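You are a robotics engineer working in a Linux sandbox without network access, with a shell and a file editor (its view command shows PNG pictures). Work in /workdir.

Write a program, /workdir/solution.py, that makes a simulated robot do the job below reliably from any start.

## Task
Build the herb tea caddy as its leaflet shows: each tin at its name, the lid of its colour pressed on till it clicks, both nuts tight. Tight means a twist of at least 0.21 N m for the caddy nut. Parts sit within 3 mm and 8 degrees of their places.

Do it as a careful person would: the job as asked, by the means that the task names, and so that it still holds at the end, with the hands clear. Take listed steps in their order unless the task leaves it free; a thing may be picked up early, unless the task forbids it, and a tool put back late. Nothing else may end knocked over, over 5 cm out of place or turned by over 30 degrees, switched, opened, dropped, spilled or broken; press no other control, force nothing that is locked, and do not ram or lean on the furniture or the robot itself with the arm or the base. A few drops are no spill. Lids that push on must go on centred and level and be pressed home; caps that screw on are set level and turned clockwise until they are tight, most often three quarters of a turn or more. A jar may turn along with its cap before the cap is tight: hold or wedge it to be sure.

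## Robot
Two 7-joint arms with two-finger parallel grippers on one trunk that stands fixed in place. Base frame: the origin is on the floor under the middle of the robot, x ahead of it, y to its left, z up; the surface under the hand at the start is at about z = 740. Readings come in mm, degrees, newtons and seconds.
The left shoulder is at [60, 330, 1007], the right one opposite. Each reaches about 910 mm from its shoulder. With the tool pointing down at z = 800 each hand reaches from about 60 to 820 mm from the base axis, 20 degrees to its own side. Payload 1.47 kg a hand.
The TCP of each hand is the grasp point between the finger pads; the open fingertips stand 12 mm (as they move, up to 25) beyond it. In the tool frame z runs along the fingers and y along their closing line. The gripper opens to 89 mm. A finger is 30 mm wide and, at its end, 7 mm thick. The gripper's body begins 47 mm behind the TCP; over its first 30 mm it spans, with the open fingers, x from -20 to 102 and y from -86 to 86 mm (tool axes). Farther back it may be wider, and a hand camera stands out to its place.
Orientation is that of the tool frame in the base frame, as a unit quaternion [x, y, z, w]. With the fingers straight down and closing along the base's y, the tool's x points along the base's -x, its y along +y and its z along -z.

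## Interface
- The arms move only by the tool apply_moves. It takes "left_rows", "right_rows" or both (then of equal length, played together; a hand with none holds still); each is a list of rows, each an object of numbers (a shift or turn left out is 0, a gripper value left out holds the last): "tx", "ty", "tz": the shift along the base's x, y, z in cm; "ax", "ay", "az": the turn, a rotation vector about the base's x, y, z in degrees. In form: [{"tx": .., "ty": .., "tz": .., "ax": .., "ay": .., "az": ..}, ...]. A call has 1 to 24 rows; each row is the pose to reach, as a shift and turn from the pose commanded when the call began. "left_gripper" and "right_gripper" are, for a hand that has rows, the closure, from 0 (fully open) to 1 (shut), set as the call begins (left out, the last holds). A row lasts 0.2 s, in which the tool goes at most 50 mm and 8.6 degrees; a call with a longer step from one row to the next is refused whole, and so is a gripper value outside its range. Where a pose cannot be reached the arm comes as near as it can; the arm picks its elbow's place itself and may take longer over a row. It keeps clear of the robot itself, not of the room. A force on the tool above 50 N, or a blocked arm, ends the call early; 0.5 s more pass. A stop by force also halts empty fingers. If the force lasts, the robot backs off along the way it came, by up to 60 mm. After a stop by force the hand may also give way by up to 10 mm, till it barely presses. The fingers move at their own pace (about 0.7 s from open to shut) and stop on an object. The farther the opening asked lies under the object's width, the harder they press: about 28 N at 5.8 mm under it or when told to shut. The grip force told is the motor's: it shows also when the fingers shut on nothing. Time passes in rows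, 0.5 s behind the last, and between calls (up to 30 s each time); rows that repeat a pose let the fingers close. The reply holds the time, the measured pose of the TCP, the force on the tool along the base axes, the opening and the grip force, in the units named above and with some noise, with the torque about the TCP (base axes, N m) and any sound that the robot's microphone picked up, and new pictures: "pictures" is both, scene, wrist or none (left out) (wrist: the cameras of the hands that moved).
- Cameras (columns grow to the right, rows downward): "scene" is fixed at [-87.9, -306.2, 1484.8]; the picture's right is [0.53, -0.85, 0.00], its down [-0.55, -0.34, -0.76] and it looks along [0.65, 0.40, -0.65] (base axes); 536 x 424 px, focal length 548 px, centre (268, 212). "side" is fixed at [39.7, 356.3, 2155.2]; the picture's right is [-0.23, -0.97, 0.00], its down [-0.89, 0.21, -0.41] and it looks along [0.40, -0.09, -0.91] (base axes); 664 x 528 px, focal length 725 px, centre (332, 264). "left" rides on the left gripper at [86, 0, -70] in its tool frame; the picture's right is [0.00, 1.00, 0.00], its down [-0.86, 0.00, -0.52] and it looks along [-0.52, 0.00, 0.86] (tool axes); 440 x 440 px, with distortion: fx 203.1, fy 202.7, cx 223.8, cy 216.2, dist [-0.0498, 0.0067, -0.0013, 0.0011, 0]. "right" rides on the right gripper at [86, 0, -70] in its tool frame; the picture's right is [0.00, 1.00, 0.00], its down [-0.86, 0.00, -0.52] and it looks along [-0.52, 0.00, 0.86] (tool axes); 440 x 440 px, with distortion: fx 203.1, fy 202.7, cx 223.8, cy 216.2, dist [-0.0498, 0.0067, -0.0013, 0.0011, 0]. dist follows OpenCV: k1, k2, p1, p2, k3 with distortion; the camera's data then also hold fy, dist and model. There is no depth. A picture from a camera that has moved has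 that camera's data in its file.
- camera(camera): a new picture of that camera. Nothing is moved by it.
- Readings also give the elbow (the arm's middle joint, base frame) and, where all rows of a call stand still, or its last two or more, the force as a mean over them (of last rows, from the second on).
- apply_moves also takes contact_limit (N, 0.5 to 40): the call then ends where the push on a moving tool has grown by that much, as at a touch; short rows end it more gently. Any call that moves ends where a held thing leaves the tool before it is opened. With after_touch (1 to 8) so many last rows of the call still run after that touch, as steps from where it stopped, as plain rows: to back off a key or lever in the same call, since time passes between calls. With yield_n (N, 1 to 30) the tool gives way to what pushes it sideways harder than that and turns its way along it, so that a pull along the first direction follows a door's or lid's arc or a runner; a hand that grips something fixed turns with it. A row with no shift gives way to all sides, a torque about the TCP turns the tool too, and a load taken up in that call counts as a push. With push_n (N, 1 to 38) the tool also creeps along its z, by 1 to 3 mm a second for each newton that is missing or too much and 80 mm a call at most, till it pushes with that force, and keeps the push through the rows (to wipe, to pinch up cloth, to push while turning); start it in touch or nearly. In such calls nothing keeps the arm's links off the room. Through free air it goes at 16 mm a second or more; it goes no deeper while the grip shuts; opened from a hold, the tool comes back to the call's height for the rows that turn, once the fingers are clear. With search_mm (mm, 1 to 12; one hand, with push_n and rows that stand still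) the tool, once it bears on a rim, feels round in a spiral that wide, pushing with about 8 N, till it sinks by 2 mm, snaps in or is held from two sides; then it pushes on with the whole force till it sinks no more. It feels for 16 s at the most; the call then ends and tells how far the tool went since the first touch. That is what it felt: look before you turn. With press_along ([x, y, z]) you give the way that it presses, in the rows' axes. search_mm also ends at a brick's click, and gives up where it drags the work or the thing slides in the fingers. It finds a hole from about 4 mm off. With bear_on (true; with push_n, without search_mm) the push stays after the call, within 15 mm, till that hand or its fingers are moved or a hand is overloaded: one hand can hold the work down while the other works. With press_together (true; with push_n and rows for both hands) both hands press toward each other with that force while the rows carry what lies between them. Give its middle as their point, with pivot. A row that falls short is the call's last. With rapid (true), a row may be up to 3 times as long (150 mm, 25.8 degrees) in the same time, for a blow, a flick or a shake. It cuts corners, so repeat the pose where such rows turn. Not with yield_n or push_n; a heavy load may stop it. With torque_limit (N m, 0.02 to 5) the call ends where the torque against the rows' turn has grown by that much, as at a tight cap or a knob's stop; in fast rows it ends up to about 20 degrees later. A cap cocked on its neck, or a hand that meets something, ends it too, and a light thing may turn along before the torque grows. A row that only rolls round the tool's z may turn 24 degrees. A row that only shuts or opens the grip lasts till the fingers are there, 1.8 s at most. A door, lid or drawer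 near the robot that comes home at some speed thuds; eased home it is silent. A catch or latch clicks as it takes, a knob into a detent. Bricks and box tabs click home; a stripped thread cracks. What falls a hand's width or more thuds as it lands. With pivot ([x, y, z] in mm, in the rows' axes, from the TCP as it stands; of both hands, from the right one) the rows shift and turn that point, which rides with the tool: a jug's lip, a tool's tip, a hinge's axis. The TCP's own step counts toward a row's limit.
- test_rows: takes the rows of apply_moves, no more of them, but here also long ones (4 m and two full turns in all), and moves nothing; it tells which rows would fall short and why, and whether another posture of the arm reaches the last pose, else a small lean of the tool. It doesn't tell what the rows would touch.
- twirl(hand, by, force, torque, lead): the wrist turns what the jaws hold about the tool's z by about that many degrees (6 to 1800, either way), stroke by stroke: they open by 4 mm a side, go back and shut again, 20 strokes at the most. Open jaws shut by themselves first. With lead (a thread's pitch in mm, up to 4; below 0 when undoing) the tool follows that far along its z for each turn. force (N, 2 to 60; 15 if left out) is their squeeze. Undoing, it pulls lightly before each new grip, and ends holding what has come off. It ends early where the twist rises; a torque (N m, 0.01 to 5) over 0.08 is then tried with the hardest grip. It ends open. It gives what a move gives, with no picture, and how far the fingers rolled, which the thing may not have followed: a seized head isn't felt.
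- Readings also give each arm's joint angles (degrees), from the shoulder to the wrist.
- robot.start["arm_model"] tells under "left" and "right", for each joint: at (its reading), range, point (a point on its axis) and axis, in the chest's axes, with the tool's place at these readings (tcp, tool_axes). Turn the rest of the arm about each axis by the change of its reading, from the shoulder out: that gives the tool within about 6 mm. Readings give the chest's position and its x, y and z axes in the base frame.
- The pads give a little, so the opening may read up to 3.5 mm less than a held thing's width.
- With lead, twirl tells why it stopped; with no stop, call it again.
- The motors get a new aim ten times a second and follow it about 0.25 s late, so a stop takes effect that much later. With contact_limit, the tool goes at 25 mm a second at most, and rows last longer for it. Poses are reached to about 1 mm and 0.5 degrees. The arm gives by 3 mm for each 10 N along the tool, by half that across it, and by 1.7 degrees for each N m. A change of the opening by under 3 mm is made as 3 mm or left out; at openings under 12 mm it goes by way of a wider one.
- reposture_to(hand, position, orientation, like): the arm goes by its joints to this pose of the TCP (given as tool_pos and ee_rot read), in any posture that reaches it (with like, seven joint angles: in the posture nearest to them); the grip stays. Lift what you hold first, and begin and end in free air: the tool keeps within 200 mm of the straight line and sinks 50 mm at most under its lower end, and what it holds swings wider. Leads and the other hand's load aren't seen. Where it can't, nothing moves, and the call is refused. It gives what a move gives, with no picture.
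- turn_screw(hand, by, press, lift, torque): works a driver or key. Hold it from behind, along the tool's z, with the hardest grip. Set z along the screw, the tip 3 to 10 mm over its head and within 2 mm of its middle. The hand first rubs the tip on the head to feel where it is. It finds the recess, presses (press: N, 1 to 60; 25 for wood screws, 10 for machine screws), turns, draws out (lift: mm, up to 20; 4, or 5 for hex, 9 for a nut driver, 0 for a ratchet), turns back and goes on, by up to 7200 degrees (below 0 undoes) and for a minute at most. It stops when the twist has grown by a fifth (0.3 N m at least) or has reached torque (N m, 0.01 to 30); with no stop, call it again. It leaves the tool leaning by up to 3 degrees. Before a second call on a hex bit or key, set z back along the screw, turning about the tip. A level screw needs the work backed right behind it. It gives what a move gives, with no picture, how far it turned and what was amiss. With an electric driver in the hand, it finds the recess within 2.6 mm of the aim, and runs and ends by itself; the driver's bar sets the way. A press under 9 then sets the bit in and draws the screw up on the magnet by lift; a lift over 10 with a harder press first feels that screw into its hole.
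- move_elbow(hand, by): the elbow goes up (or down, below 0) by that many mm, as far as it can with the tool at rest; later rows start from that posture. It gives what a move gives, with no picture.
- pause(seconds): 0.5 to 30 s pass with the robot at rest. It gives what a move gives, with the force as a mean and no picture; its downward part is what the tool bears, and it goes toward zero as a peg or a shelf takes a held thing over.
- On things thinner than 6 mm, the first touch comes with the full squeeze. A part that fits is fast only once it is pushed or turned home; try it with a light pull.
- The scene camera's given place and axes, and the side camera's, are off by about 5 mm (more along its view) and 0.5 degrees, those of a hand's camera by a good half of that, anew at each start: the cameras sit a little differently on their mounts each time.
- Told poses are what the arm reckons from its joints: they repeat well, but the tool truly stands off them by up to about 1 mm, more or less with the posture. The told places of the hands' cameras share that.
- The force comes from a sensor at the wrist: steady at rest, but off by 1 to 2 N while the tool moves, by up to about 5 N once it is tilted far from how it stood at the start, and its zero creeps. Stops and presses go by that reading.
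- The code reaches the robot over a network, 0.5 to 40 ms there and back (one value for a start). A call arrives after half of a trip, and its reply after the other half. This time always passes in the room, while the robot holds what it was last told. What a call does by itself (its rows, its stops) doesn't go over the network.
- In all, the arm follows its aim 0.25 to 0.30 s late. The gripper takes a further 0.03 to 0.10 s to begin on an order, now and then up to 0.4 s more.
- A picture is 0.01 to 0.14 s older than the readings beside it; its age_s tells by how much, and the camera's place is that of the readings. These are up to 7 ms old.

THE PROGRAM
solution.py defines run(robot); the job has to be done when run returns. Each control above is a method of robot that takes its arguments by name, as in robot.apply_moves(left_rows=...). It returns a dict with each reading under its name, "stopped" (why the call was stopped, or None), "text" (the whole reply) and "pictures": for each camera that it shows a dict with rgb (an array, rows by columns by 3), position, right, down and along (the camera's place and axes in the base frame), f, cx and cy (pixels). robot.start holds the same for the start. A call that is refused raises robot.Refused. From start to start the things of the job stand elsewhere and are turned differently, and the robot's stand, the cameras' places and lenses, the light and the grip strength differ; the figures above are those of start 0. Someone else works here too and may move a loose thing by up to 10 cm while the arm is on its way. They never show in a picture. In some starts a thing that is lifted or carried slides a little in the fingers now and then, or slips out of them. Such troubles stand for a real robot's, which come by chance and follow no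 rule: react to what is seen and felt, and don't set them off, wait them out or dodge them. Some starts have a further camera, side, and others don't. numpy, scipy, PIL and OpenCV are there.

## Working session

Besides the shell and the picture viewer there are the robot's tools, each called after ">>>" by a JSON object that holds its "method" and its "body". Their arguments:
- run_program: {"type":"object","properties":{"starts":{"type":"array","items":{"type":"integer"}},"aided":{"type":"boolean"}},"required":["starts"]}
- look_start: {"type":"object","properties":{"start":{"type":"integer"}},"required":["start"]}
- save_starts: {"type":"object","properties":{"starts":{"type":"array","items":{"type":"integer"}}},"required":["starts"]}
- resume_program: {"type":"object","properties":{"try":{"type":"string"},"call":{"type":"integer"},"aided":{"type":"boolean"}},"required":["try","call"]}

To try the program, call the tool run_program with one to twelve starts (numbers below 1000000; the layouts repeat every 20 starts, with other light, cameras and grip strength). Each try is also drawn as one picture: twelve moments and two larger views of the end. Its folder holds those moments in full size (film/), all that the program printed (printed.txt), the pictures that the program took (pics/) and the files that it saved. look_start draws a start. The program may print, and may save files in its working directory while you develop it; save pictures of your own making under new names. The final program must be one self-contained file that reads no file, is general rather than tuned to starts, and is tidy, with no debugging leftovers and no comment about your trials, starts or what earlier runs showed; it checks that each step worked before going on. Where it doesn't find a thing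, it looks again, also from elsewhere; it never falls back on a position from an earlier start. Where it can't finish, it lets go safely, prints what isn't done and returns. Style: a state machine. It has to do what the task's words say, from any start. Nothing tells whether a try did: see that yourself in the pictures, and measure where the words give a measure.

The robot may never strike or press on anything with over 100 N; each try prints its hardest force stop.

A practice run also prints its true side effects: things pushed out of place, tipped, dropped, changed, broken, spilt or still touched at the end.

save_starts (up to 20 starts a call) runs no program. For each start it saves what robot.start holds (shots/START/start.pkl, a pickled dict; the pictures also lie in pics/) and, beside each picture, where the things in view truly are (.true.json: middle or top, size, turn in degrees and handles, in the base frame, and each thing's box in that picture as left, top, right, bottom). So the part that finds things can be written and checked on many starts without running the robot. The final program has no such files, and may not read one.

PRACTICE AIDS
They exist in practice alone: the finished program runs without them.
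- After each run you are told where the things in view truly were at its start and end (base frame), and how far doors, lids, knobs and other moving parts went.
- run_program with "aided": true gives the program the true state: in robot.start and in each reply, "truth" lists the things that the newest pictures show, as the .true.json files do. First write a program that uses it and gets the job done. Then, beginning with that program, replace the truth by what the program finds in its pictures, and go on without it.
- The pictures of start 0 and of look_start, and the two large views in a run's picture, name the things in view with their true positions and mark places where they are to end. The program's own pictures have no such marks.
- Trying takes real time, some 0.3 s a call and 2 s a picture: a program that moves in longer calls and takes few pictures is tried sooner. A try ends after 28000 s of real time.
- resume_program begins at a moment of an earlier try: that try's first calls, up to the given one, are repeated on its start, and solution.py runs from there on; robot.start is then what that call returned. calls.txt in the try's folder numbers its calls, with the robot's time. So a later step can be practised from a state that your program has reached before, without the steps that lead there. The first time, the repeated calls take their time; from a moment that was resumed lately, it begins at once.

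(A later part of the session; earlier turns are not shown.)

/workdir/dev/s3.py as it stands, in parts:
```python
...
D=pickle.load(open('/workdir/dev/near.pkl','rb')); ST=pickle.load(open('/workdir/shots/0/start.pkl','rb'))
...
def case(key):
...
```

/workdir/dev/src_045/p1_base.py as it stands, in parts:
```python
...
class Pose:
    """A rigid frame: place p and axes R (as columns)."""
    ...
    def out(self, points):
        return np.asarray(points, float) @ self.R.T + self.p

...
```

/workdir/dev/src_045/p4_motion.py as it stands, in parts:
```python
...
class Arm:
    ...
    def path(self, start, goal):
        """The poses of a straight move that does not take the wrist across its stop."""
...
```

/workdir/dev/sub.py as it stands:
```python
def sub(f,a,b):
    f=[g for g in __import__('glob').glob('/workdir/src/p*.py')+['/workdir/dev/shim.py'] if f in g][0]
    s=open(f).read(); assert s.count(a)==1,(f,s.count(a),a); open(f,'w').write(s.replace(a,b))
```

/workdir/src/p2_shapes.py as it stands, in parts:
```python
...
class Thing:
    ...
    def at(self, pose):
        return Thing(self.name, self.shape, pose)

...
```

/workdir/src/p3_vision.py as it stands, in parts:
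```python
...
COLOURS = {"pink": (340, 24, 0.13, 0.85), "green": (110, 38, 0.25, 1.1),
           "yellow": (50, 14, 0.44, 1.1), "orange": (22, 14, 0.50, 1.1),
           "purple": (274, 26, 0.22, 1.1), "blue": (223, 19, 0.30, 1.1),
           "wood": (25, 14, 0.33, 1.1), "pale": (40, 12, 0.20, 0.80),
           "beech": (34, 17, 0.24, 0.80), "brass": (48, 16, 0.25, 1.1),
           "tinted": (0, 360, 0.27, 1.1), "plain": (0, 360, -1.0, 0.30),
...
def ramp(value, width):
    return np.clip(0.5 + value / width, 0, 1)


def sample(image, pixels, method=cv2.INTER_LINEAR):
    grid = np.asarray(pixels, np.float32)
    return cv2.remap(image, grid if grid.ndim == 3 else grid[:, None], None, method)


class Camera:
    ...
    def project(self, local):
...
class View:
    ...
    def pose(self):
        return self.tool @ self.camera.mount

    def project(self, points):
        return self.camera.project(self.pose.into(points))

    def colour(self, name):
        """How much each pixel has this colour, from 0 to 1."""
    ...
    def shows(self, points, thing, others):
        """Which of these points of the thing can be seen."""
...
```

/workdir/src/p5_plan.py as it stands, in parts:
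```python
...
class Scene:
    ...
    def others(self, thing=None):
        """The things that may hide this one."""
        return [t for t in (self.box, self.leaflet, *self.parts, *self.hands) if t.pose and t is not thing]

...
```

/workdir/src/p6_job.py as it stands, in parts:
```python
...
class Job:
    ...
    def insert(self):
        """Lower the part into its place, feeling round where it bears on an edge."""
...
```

```bash
cd /workdir; sed -n 380,660p src/p6_job.py; cat build.py
```

```text
        arm, part, start = self.arm, self.part, self.arm.aim
        arm.play([start.shifted(UP * 5)] * 2)
        if arm.load[2] < -5:
            arm.play([start] * 2)
            self.let_go(self.plan.gap, APPROACH)
            part.shunned.append(start)
            raise Trouble("it does not come free")
        arm.withdraw(UP, APPROACH - 5)
        return self.carry

    def carry(self):
        """Settle where the held part goes next."""
        arm, lying = self.arm, by_ends(self.part, self.arm.hold)
        if arm.hold.z[2] > -0.5 and not lying:
            return self.hold_out
        due = arm is self.left and self.part is self.scene.next_part and not lying
        return self.aim if self.plan.spot or due else self.set_aside

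    def hold_out(self):
        """Measure how the part sits in the fingers, and hold its top toward the other hand."""
        arm, part = self.arm, self.part
        view, askew = arm.look(), part.shape.slots or not arm.square
        part.pose = view.tool @ centred(part, arm.hold, arm.square)
        starts = [part.pose.turned(rot(view.tool.x * s * 12), part.middle) for s in SIGNS if askew]
        self.scene.refit(part, [view], HELD_ASKEW if askew else part.handling.held, starts, view.tool.R, enough=1.0)
        arm.hold = view.tool.inverse() @ part.pose
        self.travel(self.planner.meeting(arm, part))
        return self.locate

    def take_over(self):
        """Both hands hold the part. The one that brought it lets go."""
        taker, self.arm = self.arm, self.other
        self.let_go(self.arm.gap + 16, APPROACH)
        self.use(taker)
        return self.carry

    def aim(self):
        """Hold the part over its place and measure how it sits in the fingers."""
        arm, part, scene = self.arm, self.part, self.scene
        hover = UP * (APPROACH if self.plan.spot else part.handling.hover)
        for _ in range(4):
            if not part.shape.round:
                arm.hold = centred(part, arm.hold, arm.square)
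            if not self.plan.spot:
                self.turn = self.planner.setting(arm, part, arm.hold, scene.target(part))[1]
                if self.turn is None:
                    return self.set_aside
            goal = self.goal()
            self.travel(goal.shifted(hover))
            view = arm.look()
            slid = [part.pose.shifted(-UP * d) for d in (3, 6, 9) if part.shape.round]
            scene.refit(part, [view], part.handling.held if arm.square else HELD_ASKEW, slid, view.tool.R, enough=1.0)
            arm.hold = view.tool.inverse() @ part.pose
            if not self.plan.spot:
                if not self.follow_box(view):
                    continue
                if part.tin and scene.refit(part.tin, [view], SLIDING):
                    part.tin.seat = scene.box.pose.inverse() @ part.tin.pose
            if self.goal().apart(goal) < 5:
                return self.set_down if self.plan.spot else self.insert
        raise Trouble("it does not come to rest over its place")

    def set_aside(self):
        """Choose a spot for a part that cannot be put in as it is held."""
        self.plan.spot = self.planner.spot(self.arm, self.part, self.arm.hold)[1]
        if not self.plan.spot:
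            raise Trouble("there is no room to set it down")
        return self.aim

    def set_down(self):
        """Set the part on its spot and let go."""
        arm, part, goal = self.arm, self.part, self.goal()
        arm.move(goal.shifted(UP * 25))
        for _ in range(3):
            if not arm.feel(goal.shifted(-UP * 12), 3) or arm.pose.p[2] < goal.p[2] + 8:
                break
        else:
            part.shunned.append(self.plan.spot)
            raise Trouble("something is in the way on the spot")
        self.let_go(self.plan.gap, APPROACH)
        part.pose = self.plan.spot
        if not self.sight(arm.look()):
            raise Lost("it does not stand where it was set down")
        return self.choose

    def insert(self):
        """Lower the part into its place, feeling round where it bears on an edge."""
        arm, way, goal = self.arm, self.part.handling, self.goal()
        arm.play([goal.shifted(UP * (way.hover - down)) for down in (0, 6, 12, 12)], free=True)
        for _ in range(5):
            arm.feel(goal.shifted(-UP * 4), way.touch, 2.0)
            if arm.pose.p[2] < goal.p[2] + way.short:
                return self.start_nut if way is NUT else self.release
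            if not self.feel_round(goal):
                break
            goal = arm.pose.at_height(goal.p[2])
        raise Trouble("it does not go in")

    def release(self):
        """Let go of the part in its place."""
        part = self.part
        self.take_seat()
        divider = part.handling in (LONG_DIVIDER, CROSS_DIVIDER)
        self.let_go(part.shape.width + part.handling.release, 35 if divider else APPROACH)
        return self.tamp if divider else self.verify

    def tamp(self):
        """Push the divider down till it is flush with the rim."""
        arm, part = self.arm, self.part
        tool = self.fingertips_over(part.pose.p)
        for limit in (4, 8, 15):
            arm.feel(tool.shifted(-UP * 8), limit)
            proud = arm.pose.p[2] - tool.p[2]
            if proud < 2:
                arm.withdraw(UP, APPROACH - 10)
                return self.verify
        part.pose = part.pose.shifted(UP * proud)
        raise Trouble("it does not go down")

    def verify(self):
        """See that the part sits in its place."""
        scene, part = self.scene, self.part
        self.arm.grip(FULL_GAP)
        views, least = [self.arm.look()], FOUND if part.handling is TIN else LIKELY
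        if not (self.follow_box(views[0]) and scene.refit(part, views, SEATED, least=least)):
            views = [self.look_at(part.pose.p, 100, twist) for twist in (100, 260)]
            if not (self.follow_box(views[-1]) and scene.refit(part, views, SEATED, least=least)):
                raise Trouble("it does not show in its place")
        part.seat, part.views = scene.box.pose.inverse() @ part.pose, []
        if norm((part.seat.p - part.place.p) * LEVEL) > (5.5 if part.handling in (TIN, LID) else 2.5):
            raise Trouble("it sits off its place")
        if part.tin:
            part.tin.seat = part.seat.at_height(part.tin.seat.p[2])
            return self.press
        if part.handling is TIN and self.off_centre(part):
            return self.centre
        part.done = True
        return self.choose

    def centre(self):
        """Take a tin that stands off the middle of its cell by its top or its lid, and slide it there."""
        arm, part = self.arm, self.part
        tool = self.straddle()
        arm.grip(0)
        arm.feel(tool.shifted((self.scene.box.pose.out(part.place.p) - part.pose.p) * LEVEL), 3, 1.0)
        for moved in filter(None, (part, part.tin)):
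            moved.seat = moved.place.at_height(moved.seat.p[2])
        self.scene.carry_along()
        self.let_go(part.shape.width + part.handling.release, APPROACH)
        return self.inspect if part.tin else self.verify

    def press(self):
        """Press the lid home with the shut fingertips."""
        arm, lid = self.arm, self.part
        tool = self.fingertips_over(self.scene.target(lid).p)
        arm.feel(tool.shifted(-UP * 6), 4)
        if abs(arm.pose.p[2] - tool.p[2]) > 3:
            raise Trouble("it does not lie level on its tin")
        snapped = False
        while not snapped and arm.load[2] < HARDEST_PRESS - 2 and arm.pose.p[2] > tool.p[2] - 5:
            arm.play([arm.aim.shifted(-UP * min(2.5, (HARDEST_PRESS - arm.load[2]) / 4))] * 2)
            snapped = "snap" in self.link.reply["text"]
        arm.move(tool.shifted(UP * 40))
        if not snapped:
            raise Trouble("it does not click")
        lid.seat = lid.seat.at_height(lid.place.p[2] + LID_HOME - LID_SET)
        lid.done = True
        return self.choose

    def inspect(self):
        """Before the handle covers them, see that all tins stand in the middle of their cells."""
        self.use(self.left)
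        scene = self.scene
        views = [self.look_at(scene.box.pose.p, 150, twist) for twist in (100, 260)]
        if not self.follow_box(views[-1]):
            return self.choose
        scene.track_box(views)
        for lid in scene.of_kind(LID):
            if scene.refit(lid, views, SEATED):
                lid.seat = scene.box.pose.inverse() @ lid.pose
        for self.part in filter(self.off_centre, scene.of_kind(LID)):
            return self.centre
        self.inspected = True
        return self.choose

    def start_nut(self):
        """Catch the thread by a first turn under a light push."""
        arm, nut = self.arm, self.part
        start = arm.aim
        tool = Pose(nut.pose.p, downward(heading(-start.x)))
        self.take_seat()
        arm.held = None
        arm.bear_down([start.turned(spin(a), tool.p) for a in np.linspace(0, -STROKE, 7)], 4)
        self.middle = tool.at_height((nut.pose @ top_grip(nut, 0)).p[2])
        return self.tighten

    def regain(self):
        """Go back to a nut that already sits on its stud."""
        self.use(self.left)
        self.middle = self.straddle()
        return self.tighten

    def tighten(self):
        """Screw the nut down in short strokes that keep the fingers clear of the handle.

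        It is tight when it withstands the wrist, or has halted the hand several times early in a stroke.
        """
        arm, nut, halts = self.arm, self.part, 0

        def sweep(last, dip, gap, **options):
            first = wrap(heading(arm.aim.x) - heading(self.middle.x))
            turns = np.linspace(first, last, 1 + math.ceil(abs(last - first) / 19 + 0.01))
            poses = [self.middle.turned(spin(a)).shifted(-UP * dip) for a in turns]
            return arm.play([arm.aim] + poses, gap, **options)

        for _ in range(MOST_STROKES):
            sweep(STROKE, 0, nut.shape.width + nut.handling.release, free=True)
            unloaded = arm.reading("wrist_torque")[2]
            stopped = sweep(-STROKE, 1.0, 0, torque_limit=TIGHT)
            if arm.gap < nut.shape.width - 3:
                nut.seat = None
                raise Trouble("it is not on its stud")
            if arm.gap > nut.shape.width + 3:
                raise Trouble("the fingers meet the handle")
            if stopped or arm.reading("wrist_torque")[2] - unloaded > 0.15:
                halts += wrap(heading(arm.pose.x) - heading(self.middle.x)) > 0
                sweep(STROKE / 2, 0, nut.shape.width + nut.handling.release, free=True)
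                if halts > 2 or arm.wrench(TIGHT):
                    return self.release
            else:
                self.middle = self.middle.shifted(0.4 * axis_offset(arm.pose.p - arm.aim.p, self.middle))
        raise Trouble("it does not get tight")

    def recover(self):
        """Get the hands clear after a trouble and go back to a state that looks afresh."""
        part = self.part
        if not self.surveyed:
            return self.survey
        for arm in (self.left, self.right):
            if arm.held and abs(arm.gap - arm.width) > 4:
                arm.held, self.lost = None, True
        if not self.arm.held:
            self.back_off()
            if self.scene.hands or self.other.held:
                self.use(self.other)
        arm = self.arm
        if arm.held:
            arm.move(arm.drawn_in(arm.aim.shifted(UP * max(0, TABLE + 90 - part.bottom))))
            self.plan.spot = None
            return self.carry if part.troubles % 2 or arm.hold.z[2] > -0.5 else self.set_aside
        if not (part.done or part.handling is NUT):
            part.seat = None
        return self.search if self.lost or not part.pose else self.choose

    def give_up(self):
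        """Put down what a hand holds and leave."""
        if self.other.held:
            self.back_off()
            self.use(self.other)
        arm = self.arm
        if arm.held:
            places, yaws, rooms = self.planner.free_ground(arm.held)
            near = np.linalg.norm((places - arm.shoulder) * LEVEL, axis=1) < 660
            best = np.argmax(rooms - 1000 * ~near)
            tool = arm.posed(arm.pose.p, -UP, 180)
            part = arm.held.at(tool @ arm.hold)
            tool = tool.shifted(places[best] - part.middle * LEVEL - UP * part.bottom)
            self.travel(tool.shifted(UP * APPROACH))
            arm.feel(tool.shifted(-UP * 15), 4)
        self.let_go(min(FULL_GAP, arm.gap + 12), APPROACH)
        return self.finish

    def finish(self):
        self.park()


def run(robot):
    job = Job(robot)
    job.run(job.survey)
import os,sys,glob,re
src=''.join(open(f).read() for f in sorted(glob.glob('/workdir/src/p[0-9]_*.py')))
if len(sys.argv)>1 and sys.argv[1]=='final':
    open('/workdir/solution.py','w').write(src)
else:
    states=re.findall(r'\n    def (\w+)\(self\):',src[src.index('-- states\n'):])
    stop=sys.argv[1] if len(sys.argv)>1 else None
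    open('/workdir/solution.py','w').write(src+f'\nSTOP_AFTER={stop!r}\nSTATES={states!r}\nORACLE={int(os.environ.get("ORACLE",0))}\nOVER={float(os.environ.get("OVER",0))}\nEXTRA={int(os.environ.get("EXTRA",0))}\nDROP={os.environ.get("DROP","")!r}\nONLY={os.environ.get("ONLY","")!r}\n'+open('/workdir/dev/shim.py').read())
compile(open('/workdir/solution.py').read(),'s','exec'); print(len(src.split('\n')),'lines')
```

```bash
cd /workdir; export OMP_NUM_THREADS=1 OPENBLAS_NUM_THREADS=1; cat > /tmp/c.py <<'E'
import sys; sys.argv=sys.argv[:1]
exec(open('/workdir/dev/s3.py').read())
for k,e in D.items():
    if 'divider' not in e['name'] or not e['after']: continue
    e,sc,part,V=case(k); ref=part.at(Pose(*e['after'][0])); out=[]
    for v in V:
        pts=ref.pose.out(ref.shape.spots[1][1]); pts=pts[v.shows(pts,ref,sc.others(part))]
        if len(pts)<5: continue
        v.colour('pale'); u=v.project(pts); h,s,val=(sample(m,u)[:,0] for m in v.maps['hsv'])
        out.append('h%.0f-%.0f s%.2f-%.2f v%.0f c%.2f'%(*np.percentile(h,(20,80)),*np.percentile(s,(20,80)),np.median(val),sample(v.colour('pale'),u).mean()))
    print(k,'t%.0f'%ref.tilt,' | '.join(out))
E
python /tmp/c.py
```

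```text
200:20 t92 h31-41 s0.35-0.58 v222 c0.88 | h35-41 s0.42-0.50 v234 c0.96 | h34-41 s0.36-0.48 v229 c0.96
200:37 t100 h40-47 s0.28-0.39 v251 c0.95 | h37-42 s0.33-0.49 v217 c0.99 | h38-44 s0.31-0.49 v225 c0.96
203:16 t74 h36-37 s0.32-0.38 v230 c1.00 | h36-38 s0.31-0.40 v195 c0.99 | h36-38 s0.34-0.44 v217 c1.00
203:27 t75 h36-37 s0.30-0.39 v223 c0.98 | h36-39 s0.34-0.45 v196 c1.00 | h35-38 s0.37-0.48 v204 c1.00
203:42 t94 h33-38 s0.47-0.54 v197 c0.95 | h32-38 s0.44-0.55 v235 c0.89 | h32-37 s0.45-0.52 v203 c0.93
204:16 t13 h28-50 s0.23-0.71 v173 c0.44 | h31-36 s0.45-0.57 v193 c0.90 | h32-40 s0.31-0.60 v184 c0.95
204:26 t89 h33-59 s0.17-0.48 v246 c0.47 | h36-42 s0.43-0.49 v246 c0.96 | h34-62 s0.20-0.48 v246 c0.38
207:16 t13 h28-41 s0.30-0.65 v162 c0.77 | h31-39 s0.44-0.61 v176 c0.93 | h29-41 s0.26-0.60 v158 c0.84
207:34 t18 h28-41 s0.29-0.70 v157 c0.71 | h33-39 s0.44-0.53 v149 c0.99 | h29-41 s0.32-0.67 v165 c0.80
215:20 t93 h31-37 s0.34-0.54 v236 c0.92 | h33-38 s0.42-0.54 v225 c0.95 | h32-37 s0.35-0.53 v230 c0.93
216:16 t92 h31-37 s0.34-0.56 v226 c0.92 | h32-38 s0.41-0.52 v221 c0.96 | h31-38 s0.32-0.51 v220 c0.94
216:29 t0 h31-36 s0.35-0.65 v105 c0.90 | h32-36 s0.44-0.59 v154 c0.99 | h35-37 s0.33-0.39 v177 c0.99
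216:38 t87 h34-38 s0.29-0.44 v241 c0.95 | h33-38 s0.30-0.51 v238 c0.97 | h32-44 s0.24-0.49 v263 c0.92
216:59 t1 h30-37 s0.36-0.65 v176 c0.80 | h30-37 s0.46-0.65 v150 c0.85 | h29-39 s0.31-0.68 v148 c0.70
217:20 t99 h38-52 s0.19-0.33 v246 c0.64 | h37-40 s0.33-0.44 v215 c1.00 | h36-40 s0.25-0.39 v223 c0.96
217:27 t99 h37-40 s0.23-0.35 v239 c0.89 | h36-39 s0.37-0.49 v200 c1.00 | h37-39 s0.29-0.42 v205 c0.98
220:20 t93 h53-74 s0.13-0.20 v255 c0.16 | h43-67 s0.22-0.36 v248 c0.35 | h45-52 s0.19-0.25 v236 c0.55
221:20 t94 h31-37 s0.44-0.59 v243 c0.88 | h32-37 s0.45-0.52 v223 c0.90 | h32-37 s0.43-0.52 v227 c0.91
221:37 t91 h33-37 s0.43-0.49 v236 c0.94 | h33-37 s0.46-0.50 v233 c0.98 | h31-37 s0.43-0.55 v234 c0.91
223:16 t13 h26-39 s0.15-0.68 v222 c0.27 | h33-45 s0.40-0.54 v205 c0.83 | h28-53 s0.26-0.71 v171 c0.45
223:26 t95 h35-57 s0.07-0.41 v254 c0.32 | h40-51 s0.35-0.44 v255 c0.74 | h40-58 s0.14-0.37 v253 c0.43
224:16 t13 h27-38 s0.26-0.70 v150 c0.49 | h29-38 s0.44-0.66 v141 c0.78 | h29-37 s0.33-0.70 v141 c0.75
224:30 t1 h28-37 s0.32-0.66 v152 c0.77 | h35-38 s0.40-0.57 v195 c0.96 | h27-37 s0.33-0.67 v132 c0.70
225:16 t14 h26-32 s0.39-0.72 v129 c0.51 | h31-35 s0.48-0.57 v202 c0.88 | h30-34 s0.43-0.62 v177 c0.83
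225:26 t92 h31-36 s0.42-0.52 v233 c0.87 | h32-36 s0.46-0.54 v206 c0.92 | h30-36 s0.43-0.55 v224 c0.91
225:41 t18 h27-33 s0.47-0.67 v111 c0.59 | h29-33 s0.51-0.63 v188 c0.73 | h26-34 s0.49-0.77 v93 c0.50
227:20 t90 h33-43 s0.30-0.50 v248 c0.95 | h35-40 s0.27-0.48 v236 c0.95 | h36-54 s0.23-0.46 v248 c0.47
237:16 t22 h39-54 s0.23-0.41 v255 c0.76 | h37-38 s0.36-0.49 v227 c1.00 | h40-45 s0.25-0.32 v235 c0.94
```

```bash
cd /workdir; export OMP_NUM_THREADS=1 OPENBLAS_NUM_THREADS=1; rm -rf dev/src_046; cp -r src dev/src_046; cat > /tmp/e.py <<'E'
import sys; sys.path.insert(0,'dev')
from sub import sub
sub('p3','''        """How much each pixel has this colour, from 0 to 1."""''','''        """How much each pixel has this colour, from 0 to 1. Glare makes light wood paler and more yellow."""''')
sub('p3','''            middle, half, least, most = COLOURS[name]
''','''            middle, half, least, most = COLOURS[name]
            glare = ramp(self.image.max(2) - 240, 16) * (name in ("pale", "beech"))
            middle, half, least = middle + 12 * glare, half + 12 * glare, least - 0.1 * glare
''')
E
python /tmp/e.py; python /tmp/c.py | egrep '^(220|223|204|217|227)'; (python dev/s3.py 0 'divider|handle' > /tmp/s0.txt &  python dev/s3.py 1 'divider|handle' > /tmp/s1.txt; wait); sort /tmp/s0.txt /tmp/s1.txt
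```

```text
204:16 t13 h28-50 s0.23-0.71 v173 c0.61 | h31-36 s0.45-0.57 v193 c0.90 | h32-40 s0.31-0.60 v184 c0.95
204:26 t89 h33-59 s0.17-0.48 v246 c0.92 | h36-42 s0.43-0.49 v246 c0.96 | h34-62 s0.20-0.48 v246 c0.90
217:20 t99 h38-52 s0.19-0.33 v246 c0.93 | h37-40 s0.33-0.44 v215 c1.00 | h36-40 s0.25-0.39 v223 c0.96
217:27 t99 h37-40 s0.23-0.35 v239 c0.94 | h36-39 s0.37-0.49 v200 c1.00 | h37-39 s0.29-0.42 v205 c0.98
220:20 t93 h53-74 s0.13-0.20 v255 c0.58 | h43-67 s0.22-0.36 v248 c0.99 | h45-52 s0.19-0.25 v236 c0.79
223:16 t13 h26-39 s0.15-0.68 v222 c0.38 | h33-45 s0.40-0.54 v205 c0.94 | h28-53 s0.26-0.71 v171 c0.66
223:26 t95 h35-57 s0.07-0.41 v254 c0.69 | h40-51 s0.35-0.44 v255 c0.99 | h40-58 s0.14-0.37 v253 c0.86
227:20 t90 h33-43 s0.30-0.50 v248 c0.95 | h35-40 s0.27-0.48 v236 c0.95 | h36-54 s0.23-0.46 v248 c0.94
200:182  handle               [-16. 178. -29.] t97  ref 0.59 | ok   d1 t98 e0.79 c0.93 15s
200:20   first cross divider  [ 22. -10.   3.] t90  ref 0.78 | ok   d1 t92 e0.81 c0.94 19s
200:37   second cross divider [ -7.  99. -12.] t100 ref 0.90 | ok   d1 t100 e0.93 c0.97 16s
201:164  handle               [  9. 144. -37.] t95  ref 0.60 | ok   d1 t95 e0.68 c0.96 14s
203:16   long divider         [  52. -109.  -40.] t73  ref 0.85 | ok   d1 t75 e0.86 c0.98 9s
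203:176  handle               [ -26. -111.  -24.] t85  ref 0.49 | ok   d2 t87 e0.76 c0.87 20s
203:27   long divider         [  52. -109.  -40.] t73  ref 0.81 | ok   d1 t75 e0.83 c0.98 9s
203:42   second cross divider [-14.  12. -13.] t94  ref 0.80 | ok   d0 t93 e0.85 c0.95 22s
204:16   long divider         [6. 1. 0.] t13  ref 0.84 | ok   d1 t13 e0.96 c0.88 7s
204:203  handle               [  4.  97. -11.] t143 ref 0.62 | ok   d0 t143 e0.78 c0.89 19s
204:26   first cross divider  [16. 16.  3.] t90  ref 0.76 | ok   d0 t89 e0.81 c0.94 13s
207:16   long divider         [ 5. -1.  0.] t13  ref 0.81 | ok   d1 t13 e0.89 c0.91 7s
207:34   second cross divider [-30.   2.   1.] t18  ref 0.81 | ok   d1 t18 e0.91 c0.90 7s
215:20   first cross divider  [18.  6.  3.] t90  ref 0.76 | ok   d1 t93 e0.83 c0.93 24s
215:231  handle               [  -2. -168.  -33.] t101 ref 0.66 | ok   d1 t102 e0.80 c0.84 16s
216:16   long divider         [ -6.  18. -14.] t90  ref 0.74 | ok   d0 t91 e0.81 c0.92 23s
216:186  handle               [  3. 164. -37.] t95  ref 0.68 | ok   d1 t97 e0.76 c0.94 11s
216:29   long divider         [  58. -129.  -32.] t0   ref 0.92 | ok   d1 t0 e0.95 c0.98 6s
216:38   first cross divider  [-38. -13.   4.] t87  ref 0.74 | ok   d0 t88 e0.80 c0.93 18s
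216:59   second cross divider [-67.  21.  18.] t1   ref 0.78 | ok   d1 t1 e0.91 c0.86 16s
217:177  handle               [ -47. -163.  -35.] t81  ref 0.50 | BAD  d8 t98 e0.58 c0.87 110s
217:20   first cross divider  [-129.  -75.  -41.] t100 ref 0.86 | ok   d1 t98 e0.88 c0.97 10s
217:27   first cross divider  [-129.  -75.  -41.] t100 ref 0.86 | ok   d1 t98 e0.87 c0.97 12s
220:20   first cross divider  [ 55. 183. -29.] t90  ref 0.60 | ok   d1 t96 e0.85 c0.80 11s
220:205  handle               [340. 208. -33.] t102 ref 0.62 | ok   d2 t102 e0.75 c0.84 6s
220:234  handle               [  20. -178.  -33.] t101 ref 0.68 | ok   d1 t102 e0.74 c0.92 12s
220:241  handle               [ -89. -101.   -9.] t180 ref 0.62 | ok   d3 t180 e0.69 c0.92 51s
221:20   first cross divider  [63.  4.  3.] t90  ref 0.73 | ok   d1 t94 e0.81 c0.90 24s
221:37   second cross divider [11. 64.  4.] t90  ref 0.81 | ok   d0 t91 e0.88 c0.92 16s
223:16   long divider         [  9. -24.   0.] t13  ref 0.68 | ok   d0 t13 e0.89 c0.76 29s
223:165  handle               [ -98. -360.   -9.] t0   ref 0.70 | BAD  d372 t175 e0.38 c0.84 55s
223:26   first cross divider  [16. -6.  5.] t87  ref 0.71 | ok   d1 t82 e0.87 c0.87 21s
224:16   long divider         [  6. -25.   0.] t13  ref 0.72 | ok   d0 t13 e0.87 c0.83 18s
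224:166  handle               [ 0. -1. 41.] t0   ref 0.66 | ok   d2 t0 e0.81 c0.81 9s
224:30   second cross divider [-37.   6.  18.] t1   ref 0.78 | ok   d1 t1 e0.90 c0.87 23s
225:16   long divider         [ 4. -1.  0.] t13  ref 0.68 | ok   d1 t13 e0.86 c0.79 6s
225:26   first cross divider  [44.  7.  3.] t90  ref 0.76 | ok   d1 t92 e0.85 c0.90 21s
225:41   second cross divider [-30.  -5.   2.] t18  ref 0.60 | ok   d1 t18 e0.84 c0.72 28s
227:20   first cross divider  [-100.   16.    4.] t90  ref 0.75 | ok   d1 t90 e0.79 c0.95 16s
235:133  handle               [171. -63. -30.] t92  ref 0.70 | ok   d1 t94 e0.74 c0.95 12s
237:16   long divider         [-263. -161.  -15.] t24  ref 0.85 | ok   d1 t22 e0.89 c0.96 2s
```

```bash
cd /workdir; export OMP_NUM_THREADS=1 OPENBLAS_NUM_THREADS=1; (python dev/sv.py 0 '04[034]*' > /tmp/v0.txt 2>&1 &  python dev/sv.py 1 '04[034]*' > /tmp/v1.txt 2>&1; wait); sort /tmp/v0.txt /tmp/v1.txt | cut -c1-200
```

```text
040_start140 [] [ 375. -401.] [1098.  799.] 41s
040_start141 ['first nut 4'] [ 375. -401.] [1098.  802.] 42s
040_start142 [] [ 426. -500.] [1098.  700.] 45s
040_start143 ['second nut 4'] [ 375. -398.] [1098.  799.] 44s
040_start144 [] [ 375. -350.] [1098.  850.] 46s
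040_start145 [] [ 375. -401.] [1098.  799.] 48s
040_start146 [] [ 423. -401.] [1098.  799.] 52s
040_start147 [] [ 423. -299.] [1098.  859.] 49s
043_start148 ['mat NONE'] [ 375. -452.] [1098.  748.] 50s
043_start149 [] [ 423. -500.] [1098.  700.] 48s
043_start151 [] [ 423. -353.] [1098.  850.] 44s
043_start154 ['blue tin 31'] [ 375. -401.] [1098.  802.] 42s
043_start155 [] [ 375. -500.] [1098.  700.] 37s
043_start157 [] [ 372. -401.] [1098.  802.] 40s
043_start158 [] [ 372. -299.] [1098.  859.] 41s
043_start159 [] [ 375. -401.] [1098.  799.] 41s
044_start200 [] [ 375. -401.] [1098.  802.] 39s
044_start201 [] [ 375. -401.] [1098.  799.] 41s
044_start203 [] [ 375. -398.] [1098.  802.] 39s
044_start204 [] [ 375. -350.] [1098.  850.] 39s
044_start207 [] [ 426. -299.] [1098.  859.] 37s
044_start215 ['first nut 4', 'mat 6'] [ 375. -500.] [1098.  700.] 36s
044_start216 [] [ 426. -401.] [1098.  799.] 40s
044_start217 [] [ 375. -398.] [1098.  799.] 38s
```

```bash
cd /workdir; grep -n "glare" src/p3_vision.py; awk 'length>120{print FILENAME": "FNR}' src/*.py; cat dev/shim.py
```

```text
83:            glare = ramp(self.image.max(2) - 240, 16) * (name in ("pale", "beech"))
84:            middle, half, least = middle + 12 * glare, half + 12 * glare, least - 0.1 * glare


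# ================= development shim =================
import pickle, time, traceback
np.set_printoptions(suppress=True, precision=1, linewidth=200)
DEV = dict(calls=0, pics=0, log=[], job=None, t0=time.process_time())
def ps(P, tool=False):
    return '[%.1f %.1f %.1f|%.1f/%.1f]' % (*P.p, heading(P.x), 180 - angle(P.z, UP) if tool else angle(P.z, UP))
_ask = Link.ask
def ask(self, control, **a):
    DEV['calls'] += 1
    r = _ask(self, control, **a)
    if control == 'camera':
        DEV['pics'] += 1; DEV['truth'] = r.get('truth')
        if DEV['pics'] == 1: print('TRUTH', str(DEV['truth'])[:300], list(r))
        return r
    if 'left_tool_pos' in r:
        n = a.get('hand') or ('left' if 'left_rows' in a else 'right')
        extra = [l for l in r['text'].split('\n') if not l.startswith(('clock', 'left_', 'right_', 'chest', 'left j', 'right j'))]
        extra = '|'.join(extra).replace("the force on the tool changed by as much as was asked; the commanded pose now lies on the row's line, as far along as the tool got", 'TOUCH')
        P = Pose(r[n + '_tool_pos'], Rotation.from_quat(r[n + '_ee_rot']).as_matrix())
        J = np.array(r[n + '_joint angles']); DEV['J'] = np.maximum(DEV.get('J', 0), np.abs(J))
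        if np.abs(J[[0, 2, 4, 6]]).max() > 160 or control == 'reposture_to': extra += ' J%s' % J.round()
        opts = {k: (round(v, 2) if isinstance(v, float) else v) for k, v in a.items() if not k.endswith('_rows') and k != 'press_along'}
        print('      #%d %s n%d %s -> %s F%s T%.2f g%.1f/%.0f %s' % (DEV['calls'], n[0], len(a.get(n + '_rows', ())), opts or '', ps(P, True), r[n + '_force'], r[n + '_wrist_torque'][2], r[n + '_finger_gap'], r[n + '_finger_force'], extra[:260]))
    return r
Link.ask = ask
_look = Arm.look
def look(self):
    v = _look(self); v.index = DEV['pics']; v.gap = self.gap; v.truth = DEV['truth']
    DEV['log'].append(dict(kind='view', index=v.index, call=DEV['calls'], arm=self.name, tool=(v.tool.p, v.tool.R), gap=self.gap, truth=DEV['truth'], held=self.held and (self.held.name, self.hold.p, self.hold.R), state=DEV.get('states', [0])[-1], rgb=cv2.imencode('.png', v.rgb)[1]))
    return v
Arm.look = look
def snap(tag):
    j = DEV['job']; sc = j.scene
    T = [(t.name, t.pose.p, t.pose.R) for t in (sc.box, sc.leaflet, *sc.parts, *sc.mats) if t.pose]
    cams = {a.name: dict(mount=(a.camera.mount.p, a.camera.mount.R), focal=a.camera.focal, centre=a.camera.centre, dist=a.camera.dist, balance=a.camera.balance) for a in (j.left, j.right)}
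    DEV['log'].append(dict(kind='snap', tag=tag, pics=DEV['pics'], call=DEV['calls'], things=T, cams=cams, part=j.part.name))
_refit = Scene.refit
def refit(self, thing, views, slack, starts=(), axes=np.eye(3), enough=SURE, least=FOUND):
    before = thing.pose
    DEV['log'].append(dict(kind='refit', name=thing.name, before=(before.p, before.R), views=[v.index for v in views], slack=slack, axes=axes))
    ok = _refit(self, thing, views, slack, starts, axes, enough, least)
    e, c = evidence(thing, views[-1:], self.others(thing))
    print('    refit %s v%d(%d) %s e%.2f c%.2f d%s r%s -> %s' % (thing.name, views[-1].index, len(views), 'ok' if ok else 'FAIL', e, c, (thing.pose.p - before.p) @ axes, rotvec(thing.pose.R @ before.R.T) @ axes, ps(thing.pose)))
    snap('refit ' + thing.name)
    return oracle(thing, before, ok, views[-1], self.others(thing))
NAMES = {'herb caddy box': 'box', 'chamomile tin': 'yellow tin', 'mint tin': 'green tin', 'horchata tin': 'pink tin', 'aniseed tin': 'blue tin', 'guayusa tin': 'purple tin', 'verbena tin': 'orange tin', 'caddy handle': 'handle'}
def mid(t): return t.pose.p - t.pose.z * t.shape.height / 2
def entries(t):
    if isinstance(t, dict):
        return [t] if 'centre' in t else [e for v in t.values() for e in entries(v)]
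    return [e for v in t for e in entries(v)] if isinstance(t, (list, tuple)) else []
def oracle(thing, before, ok, view, others):
    n = thing.name.replace('first ', '').replace('second ', '')
    E = [e for e in entries(DEV.get('truth')) if NAMES.get(e['name'], e['name'].replace('tin lid', 'lid')) == n]
    if not E: return ok
    q = min(E, key=lambda e: norm(e['centre'] - mid(thing))); c = np.array(q['centre'], float)
    if n == 'box':
        DEV['bias'] = (thing.pose.p - c - UP * 15) if ok and norm(thing.pose.p - c - UP * 15) < 4 else DEV.get('bias', 0)
        print('        true box d%s yaw%.1f' % (thing.pose.p - c - UP * 15, wrap(heading(thing.pose.x) - q['yaw'], 180))); return ok
    d = mid(thing) - c; dt = thing.tilt - q['tilt']
    dy = 0 if thing.shape.round else wrap(heading(thing.pose.x) - q['yaw'], 180)
    bad = not ok or norm(d * LEVEL) > 3.2 or abs(d[2]) > 3 or abs(dt) > 4
    print('        true %s d%s tilt%.0f(%d) yaw%.1f %s' % (n, d, dt, q['tilt'], dy, 'MISS' if bad else ''))
    if OVER or not (ORACLE and bad) or q['tilt'] > 40 or norm(mid(thing.at(before)) - c) > 15: return ok
    DEV.setdefault('miss', []).append('%s/%s' % (n, DEV['states'][-1][0]))
    flat = swing(before.z, UP) @ before.R; flat = flat if thing.shape.round else spin(-wrap(heading(flat[:, 0]) - q['yaw'], 180)) @ flat
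    held = DEV['job'].arm.held is thing
    axes = [view.tool.y * s for s in SIGNS] if held else [spin(a)[:, 0] for a in range(0, 360, 15)]
    P = [Pose(c + R[:, 2] * thing.shape.height / 2, R) for R in (rot(a * q['tilt']) @ flat for a in axes)]
    thing.pose = max(P, key=lambda p: merit(thing.at(p), [view], others))
    return True
_grip = Arm.grip
def grip(self, gap):
    state = DEV.get('states', [[0]])[-1][0]
    if EXTRA == 1 and state in ('release', 'set_down') and gap > 0: self.look()
    _grip(self, gap)
    if EXTRA == 1 and state == 'pick' and gap == 0: self.look()
Arm.grip = grip
Scene.refit = refit
_find = Scene.find
def find(self, thing, views, *a):
    t = time.process_time(); ok = _find(self, thing, views, *a)
    print('    find %s %s' % (thing.name, 'e%.2f c%.2f ' % evidence(thing, views, self.others(thing)) + ps(thing.pose) if ok else 'NONE'), '%.0fs' % (time.process_time() - t))
    return ok
Scene.find = find
_near = Scene.find_near
def find_near(self, part, views, centre):
    DEV['log'].append(dict(kind='near', name=part.name, views=[v.index for v in views], centre=centre, seats=[p.name for p in self.parts if p.seat])); snap('near')
    ok = False if OVER and ORACLE and 'nut' not in part.name and part.name != 'orange lid' else _near(self, part, views, centre)
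    n = part.name.replace('first ', '').replace('second ', '')
    E = [e for v in views for e in entries(v.truth) if NAMES.get(e['name'], e['name'].replace('tin lid', 'lid')) == n
         and not any(norm(o.middle - e['centre']) < 5 for o in self.parts if o.pose and o is not part and o.shape.radius == part.shape.radius)]
    if not E: return ok or _near(self, part, views, centre)
    q = min(E, key=lambda e: norm(e['centre'] - centre)); c = np.array(q['centre'], float)
    bad = not ok or norm(mid(part) - c) > 5 or abs(part.tilt - q['tilt']) > 10
    print('        NEAR true %s at box %s tilt %d yaw %d %s' % (n, self.box.pose.into(c), q['tilt'], q['yaw'], 'NEARMISS' if bad else 'found'))
    if not (bad and OVER): return ok
    DEV.setdefault('miss', []).append(n + '/near')
    others = self.others(part); R = [rot(spin(a)[:, 0] * q['tilt']) for a in range(0, 360, 15)]
    if not part.shape.round:
        R = [spin(q['yaw'] - heading((r @ spin(b))[:, 0]) + h) @ r @ spin(b) for r in R[:1] for b in range(0, 360, 15) for h in (0, 90)]
    T = [part.at(Pose(c + r[:, 2] * part.shape.height / 2, r)) for r in R]
    for t in T: fit([t], views, others, (1, 1, 1, 5, 5, 5), COARSE)
    t = max(T, key=lambda t: merit(t, views, others)); part.pose, part.views = t.pose, list(views)
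    print('        oracle', ps(t.pose), 'e%.2f c%.2f' % evidence(t, views, others))
    return True
Scene.find_near = find_near
_flip = Scene.try_flipped
def try_flipped(self, part, views):
    trial, others, before = part.at(part.flipped), self.others(part), part.pose
    fit([trial], views, others, RESTING, COARSE)
    a, b = evidence(part, views, others), evidence(trial, views, others); _flip(self, part, views)
    print('    flip? %s as is e%.2f c%.2f flipped e%.2f c%.2f %s' % (part.name, *a, *b, 'FLIPPED' if part.pose is not before else ''))
Scene.try_flipped = try_flipped
_plan = Planner.plan
def plan(self, part):
    t = time.process_time(); p = None
    if EXTRA == 2 and part.tilt > 45 and part.handling is TIN and not DEV['job'].visits[part, 'pick']: p = self.relay(part, end_grips(part))
    p = p or _plan(self, part)
    if not p: print('    plan %s NONE' % part.name); return p
    tool = part.pose @ p.grip
    print('    plan %s %s tool %s tw%.0f slack%.0f pitch%.0f gap%.0f spot %s %.1fs' % (part.name, p.arm.name, ps(tool, True), p.arm.twist(tool), p.arm.slack(tool), angle(p.grip.z, -UP), p.gap, p.spot and ps(p.spot), time.process_time() - t))
    return p
Planner.plan = plan
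class Stop(BaseException): pass
def wrap_state(name):
    f = getattr(Job, name)
    def g(self):
        print('  %s: %s  (call %d, pic %d, clock %.0f, cpu %.0f)' % (name.upper(), self.part.name, DEV['calls'], DEV['pics'], self.link.reply['clock'], time.process_time() - DEV['t0']))
        DEV.setdefault('states', []).append((name, self.part.name))
        if name == 'choose' and STOP_AFTER and (STOP_AFTER == 'survey' or any(p.done and p.name == STOP_AFTER for p in self.scene.parts)): raise Stop
        try:
            return f(self)
        except (ArithmeticError, AttributeError, TypeError, ValueError, LookupError) as e:
            print(traceback.format_exc()); DEV.setdefault('troubles', []).append(traceback.format_exc()[-200:]); raise Trouble('BUG')
        except Trouble as e:
            print('  !!TROUBLE', e); DEV.setdefault('troubles', []).append('%s/%s: %s' % (self.part.name, name, str(e)[:70])); raise
        finally:
            snap(name)
    g.__name__ = name
    setattr(Job, name, g)
if DROP:
    _carry = Job.carry
    def carry(self):
        part, arm = self.part, self.arm
        rng = DEV.setdefault('rng', np.random.default_rng(int(abs(self.scene.box.pose.p[1]) * 10 + self.scene.box.pose.p[0] * 1000)))
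        if hasattr(part, 'dropped') or not any(w in part.name for w in DROP.split(',')): return _carry(self)
        if OVER:
            box = self.scene.box.pose
            if arm.hold.z[2] > -0.5 or self.plan.spot or arm is not self.left or part is not self.scene.next_part: return _carry(self)
            self.turn = self.planner.setting(arm, part, arm.hold, self.scene.target(part))[1]
            if self.turn is None: return _carry(self)
            part.dropped = True
            if rng.uniform() > OVER: return _carry(self)
            way = [arm.aim] + self.scene.route(arm, self.goal().shifted(UP * part.handling.hover), arm.gap)
            fine = [(k, a.toward(b, f)) for k, (a, b) in enumerate(itertools.pairwise(way)) for f in (0.33, 0.66, 1)]
            fine = [(k, p) for k, p in fine if (np.abs(box.into(p.p)[:2]) < (125, 85)).all()] or fine[-1:]
            k, p = fine[rng.integers(len(fine))]
            if k: arm.play(way[1:k + 1], free=True)
            p = p.turned(rot(spin(rng.uniform(0, 360))[:, 0] * rng.uniform(0, 12))).shifted(UP * (8 if part.shape.round else 14) + rng.uniform(-10, 10, 3) * LEVEL)
            try: arm.move(arm.aim.shifted(UP * 10)); arm.move(arm.drawn_in(p))
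            except Trouble: pass
            print('   DROPPING', part.name, ps(box.inverse() @ part.pose)); DEV.setdefault('troubles', []).append('DROP')
            arm.held = None; arm.grip(min(FULL_GAP, arm.gap + 14)); arm.grip(0); arm.held = part
            raise Trouble('dropped')
        part.dropped = True
        goal = self.plan.spot or self.scene.target(part)
        p = arm.aim.p + (goal.p - arm.aim.p) * LEVEL * max(0, rng.uniform(-0.6, 0.5)) + UP * 28
        p[0] = max(p[0], 540)
        way = arm.leaning(p, 0) + spin(rng.uniform(0, 360))[:, 0] * math.tan(math.radians(rng.uniform(15, 50))) + 0.2 * arm.radial(p)
        try: arm.move(arm.drawn_in(arm.posed(p, unit(way), arm.twist(arm.aim))))
        except Trouble: pass
        print('   DROPPING', part.name, ps(part.pose)); DEV.setdefault('troubles', []).append('DROP')
        arm.held = None; arm.grip(FULL_GAP); arm.held = part
        raise Trouble('dropped')
    Job.carry = carry
if ORACLE or DROP:
    MOST_TROUBLES = 4 if OVER else 5
    _finish = Job.finish
    def finish(self):
        if self.part.done: return _finish(self)
        DEV.setdefault('skipped', []).append(self.part.name)
        for p in self.scene.parts:
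            if p is self.part or p.tin is self.part: p.done, p.seat = True, None
        self.inspected = True
        return self.choose
    Job.finish = finish
for _n in STATES: wrap_state(_n)
_init = Job.__init__
def init(self, robot):
    _init(self, robot); DEV['job'] = self
    if ONLY:
        self.inspected = 'lid' not in ONLY
        for p in self.scene.parts: p.done = not any(w in p.name for w in ONLY.split(','))
Job.__init__ = init
_run = run
def run(robot):
    try:
        _run(robot)
    except Stop:
        pass
    except Exception:
        print(traceback.format_exc()); DEV.setdefault('troubles', []).append(traceback.format_exc()[-400:])
    pickle.dump(DEV['log'], open('log.pkl', 'wb'))
    j = DEV['job']
    for a in (j.left, j.right):
        print('mount', a.name, a.camera.mount.p)
    print(' ' * 2600)
    print('J', DEV.get('J'), 'rss %d MB' % (__import__('resource').getrusage(0).ru_maxrss / 1024))
    print('SUMMARY calls %d pics %d clock %.0f cpu %.0f searches %d; skipped %s; miss %s; not done %s; troubles %s' % (DEV['calls'], DEV['pics'], j.link.reply['clock'], time.process_time() - DEV['t0'], sum(s[0] == 'search' for s in DEV['states']), DEV.get('skipped'), DEV.get('miss'), [p.name for p in j.scene.parts if not p.done][:3], DEV.get('troubles')))
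```

```bash
cd /workdir; python build.py; tail -c 300 solution.py; grep -n "^DROP=\|^ORACLE=\|^OVER=\|^ONLY=\|^STOP_AFTER" solution.py
```

```text
2301 lines
arches %d; skipped %s; miss %s; not done %s; troubles %s' % (DEV['calls'], DEV['pics'], j.link.reply['clock'], time.process_time() - DEV['t0'], sum(s[0] == 'search' for s in DEV['states']), DEV.get('skipped'), DEV.get('miss'), [p.name for p in j.scene.parts if not p.done][:3], DEV.get('troubles')))
2302:STOP_AFTER=None
2304:ORACLE=0
2305:OVER=0.0
2307:DROP=''
2308:ONLY=''
```

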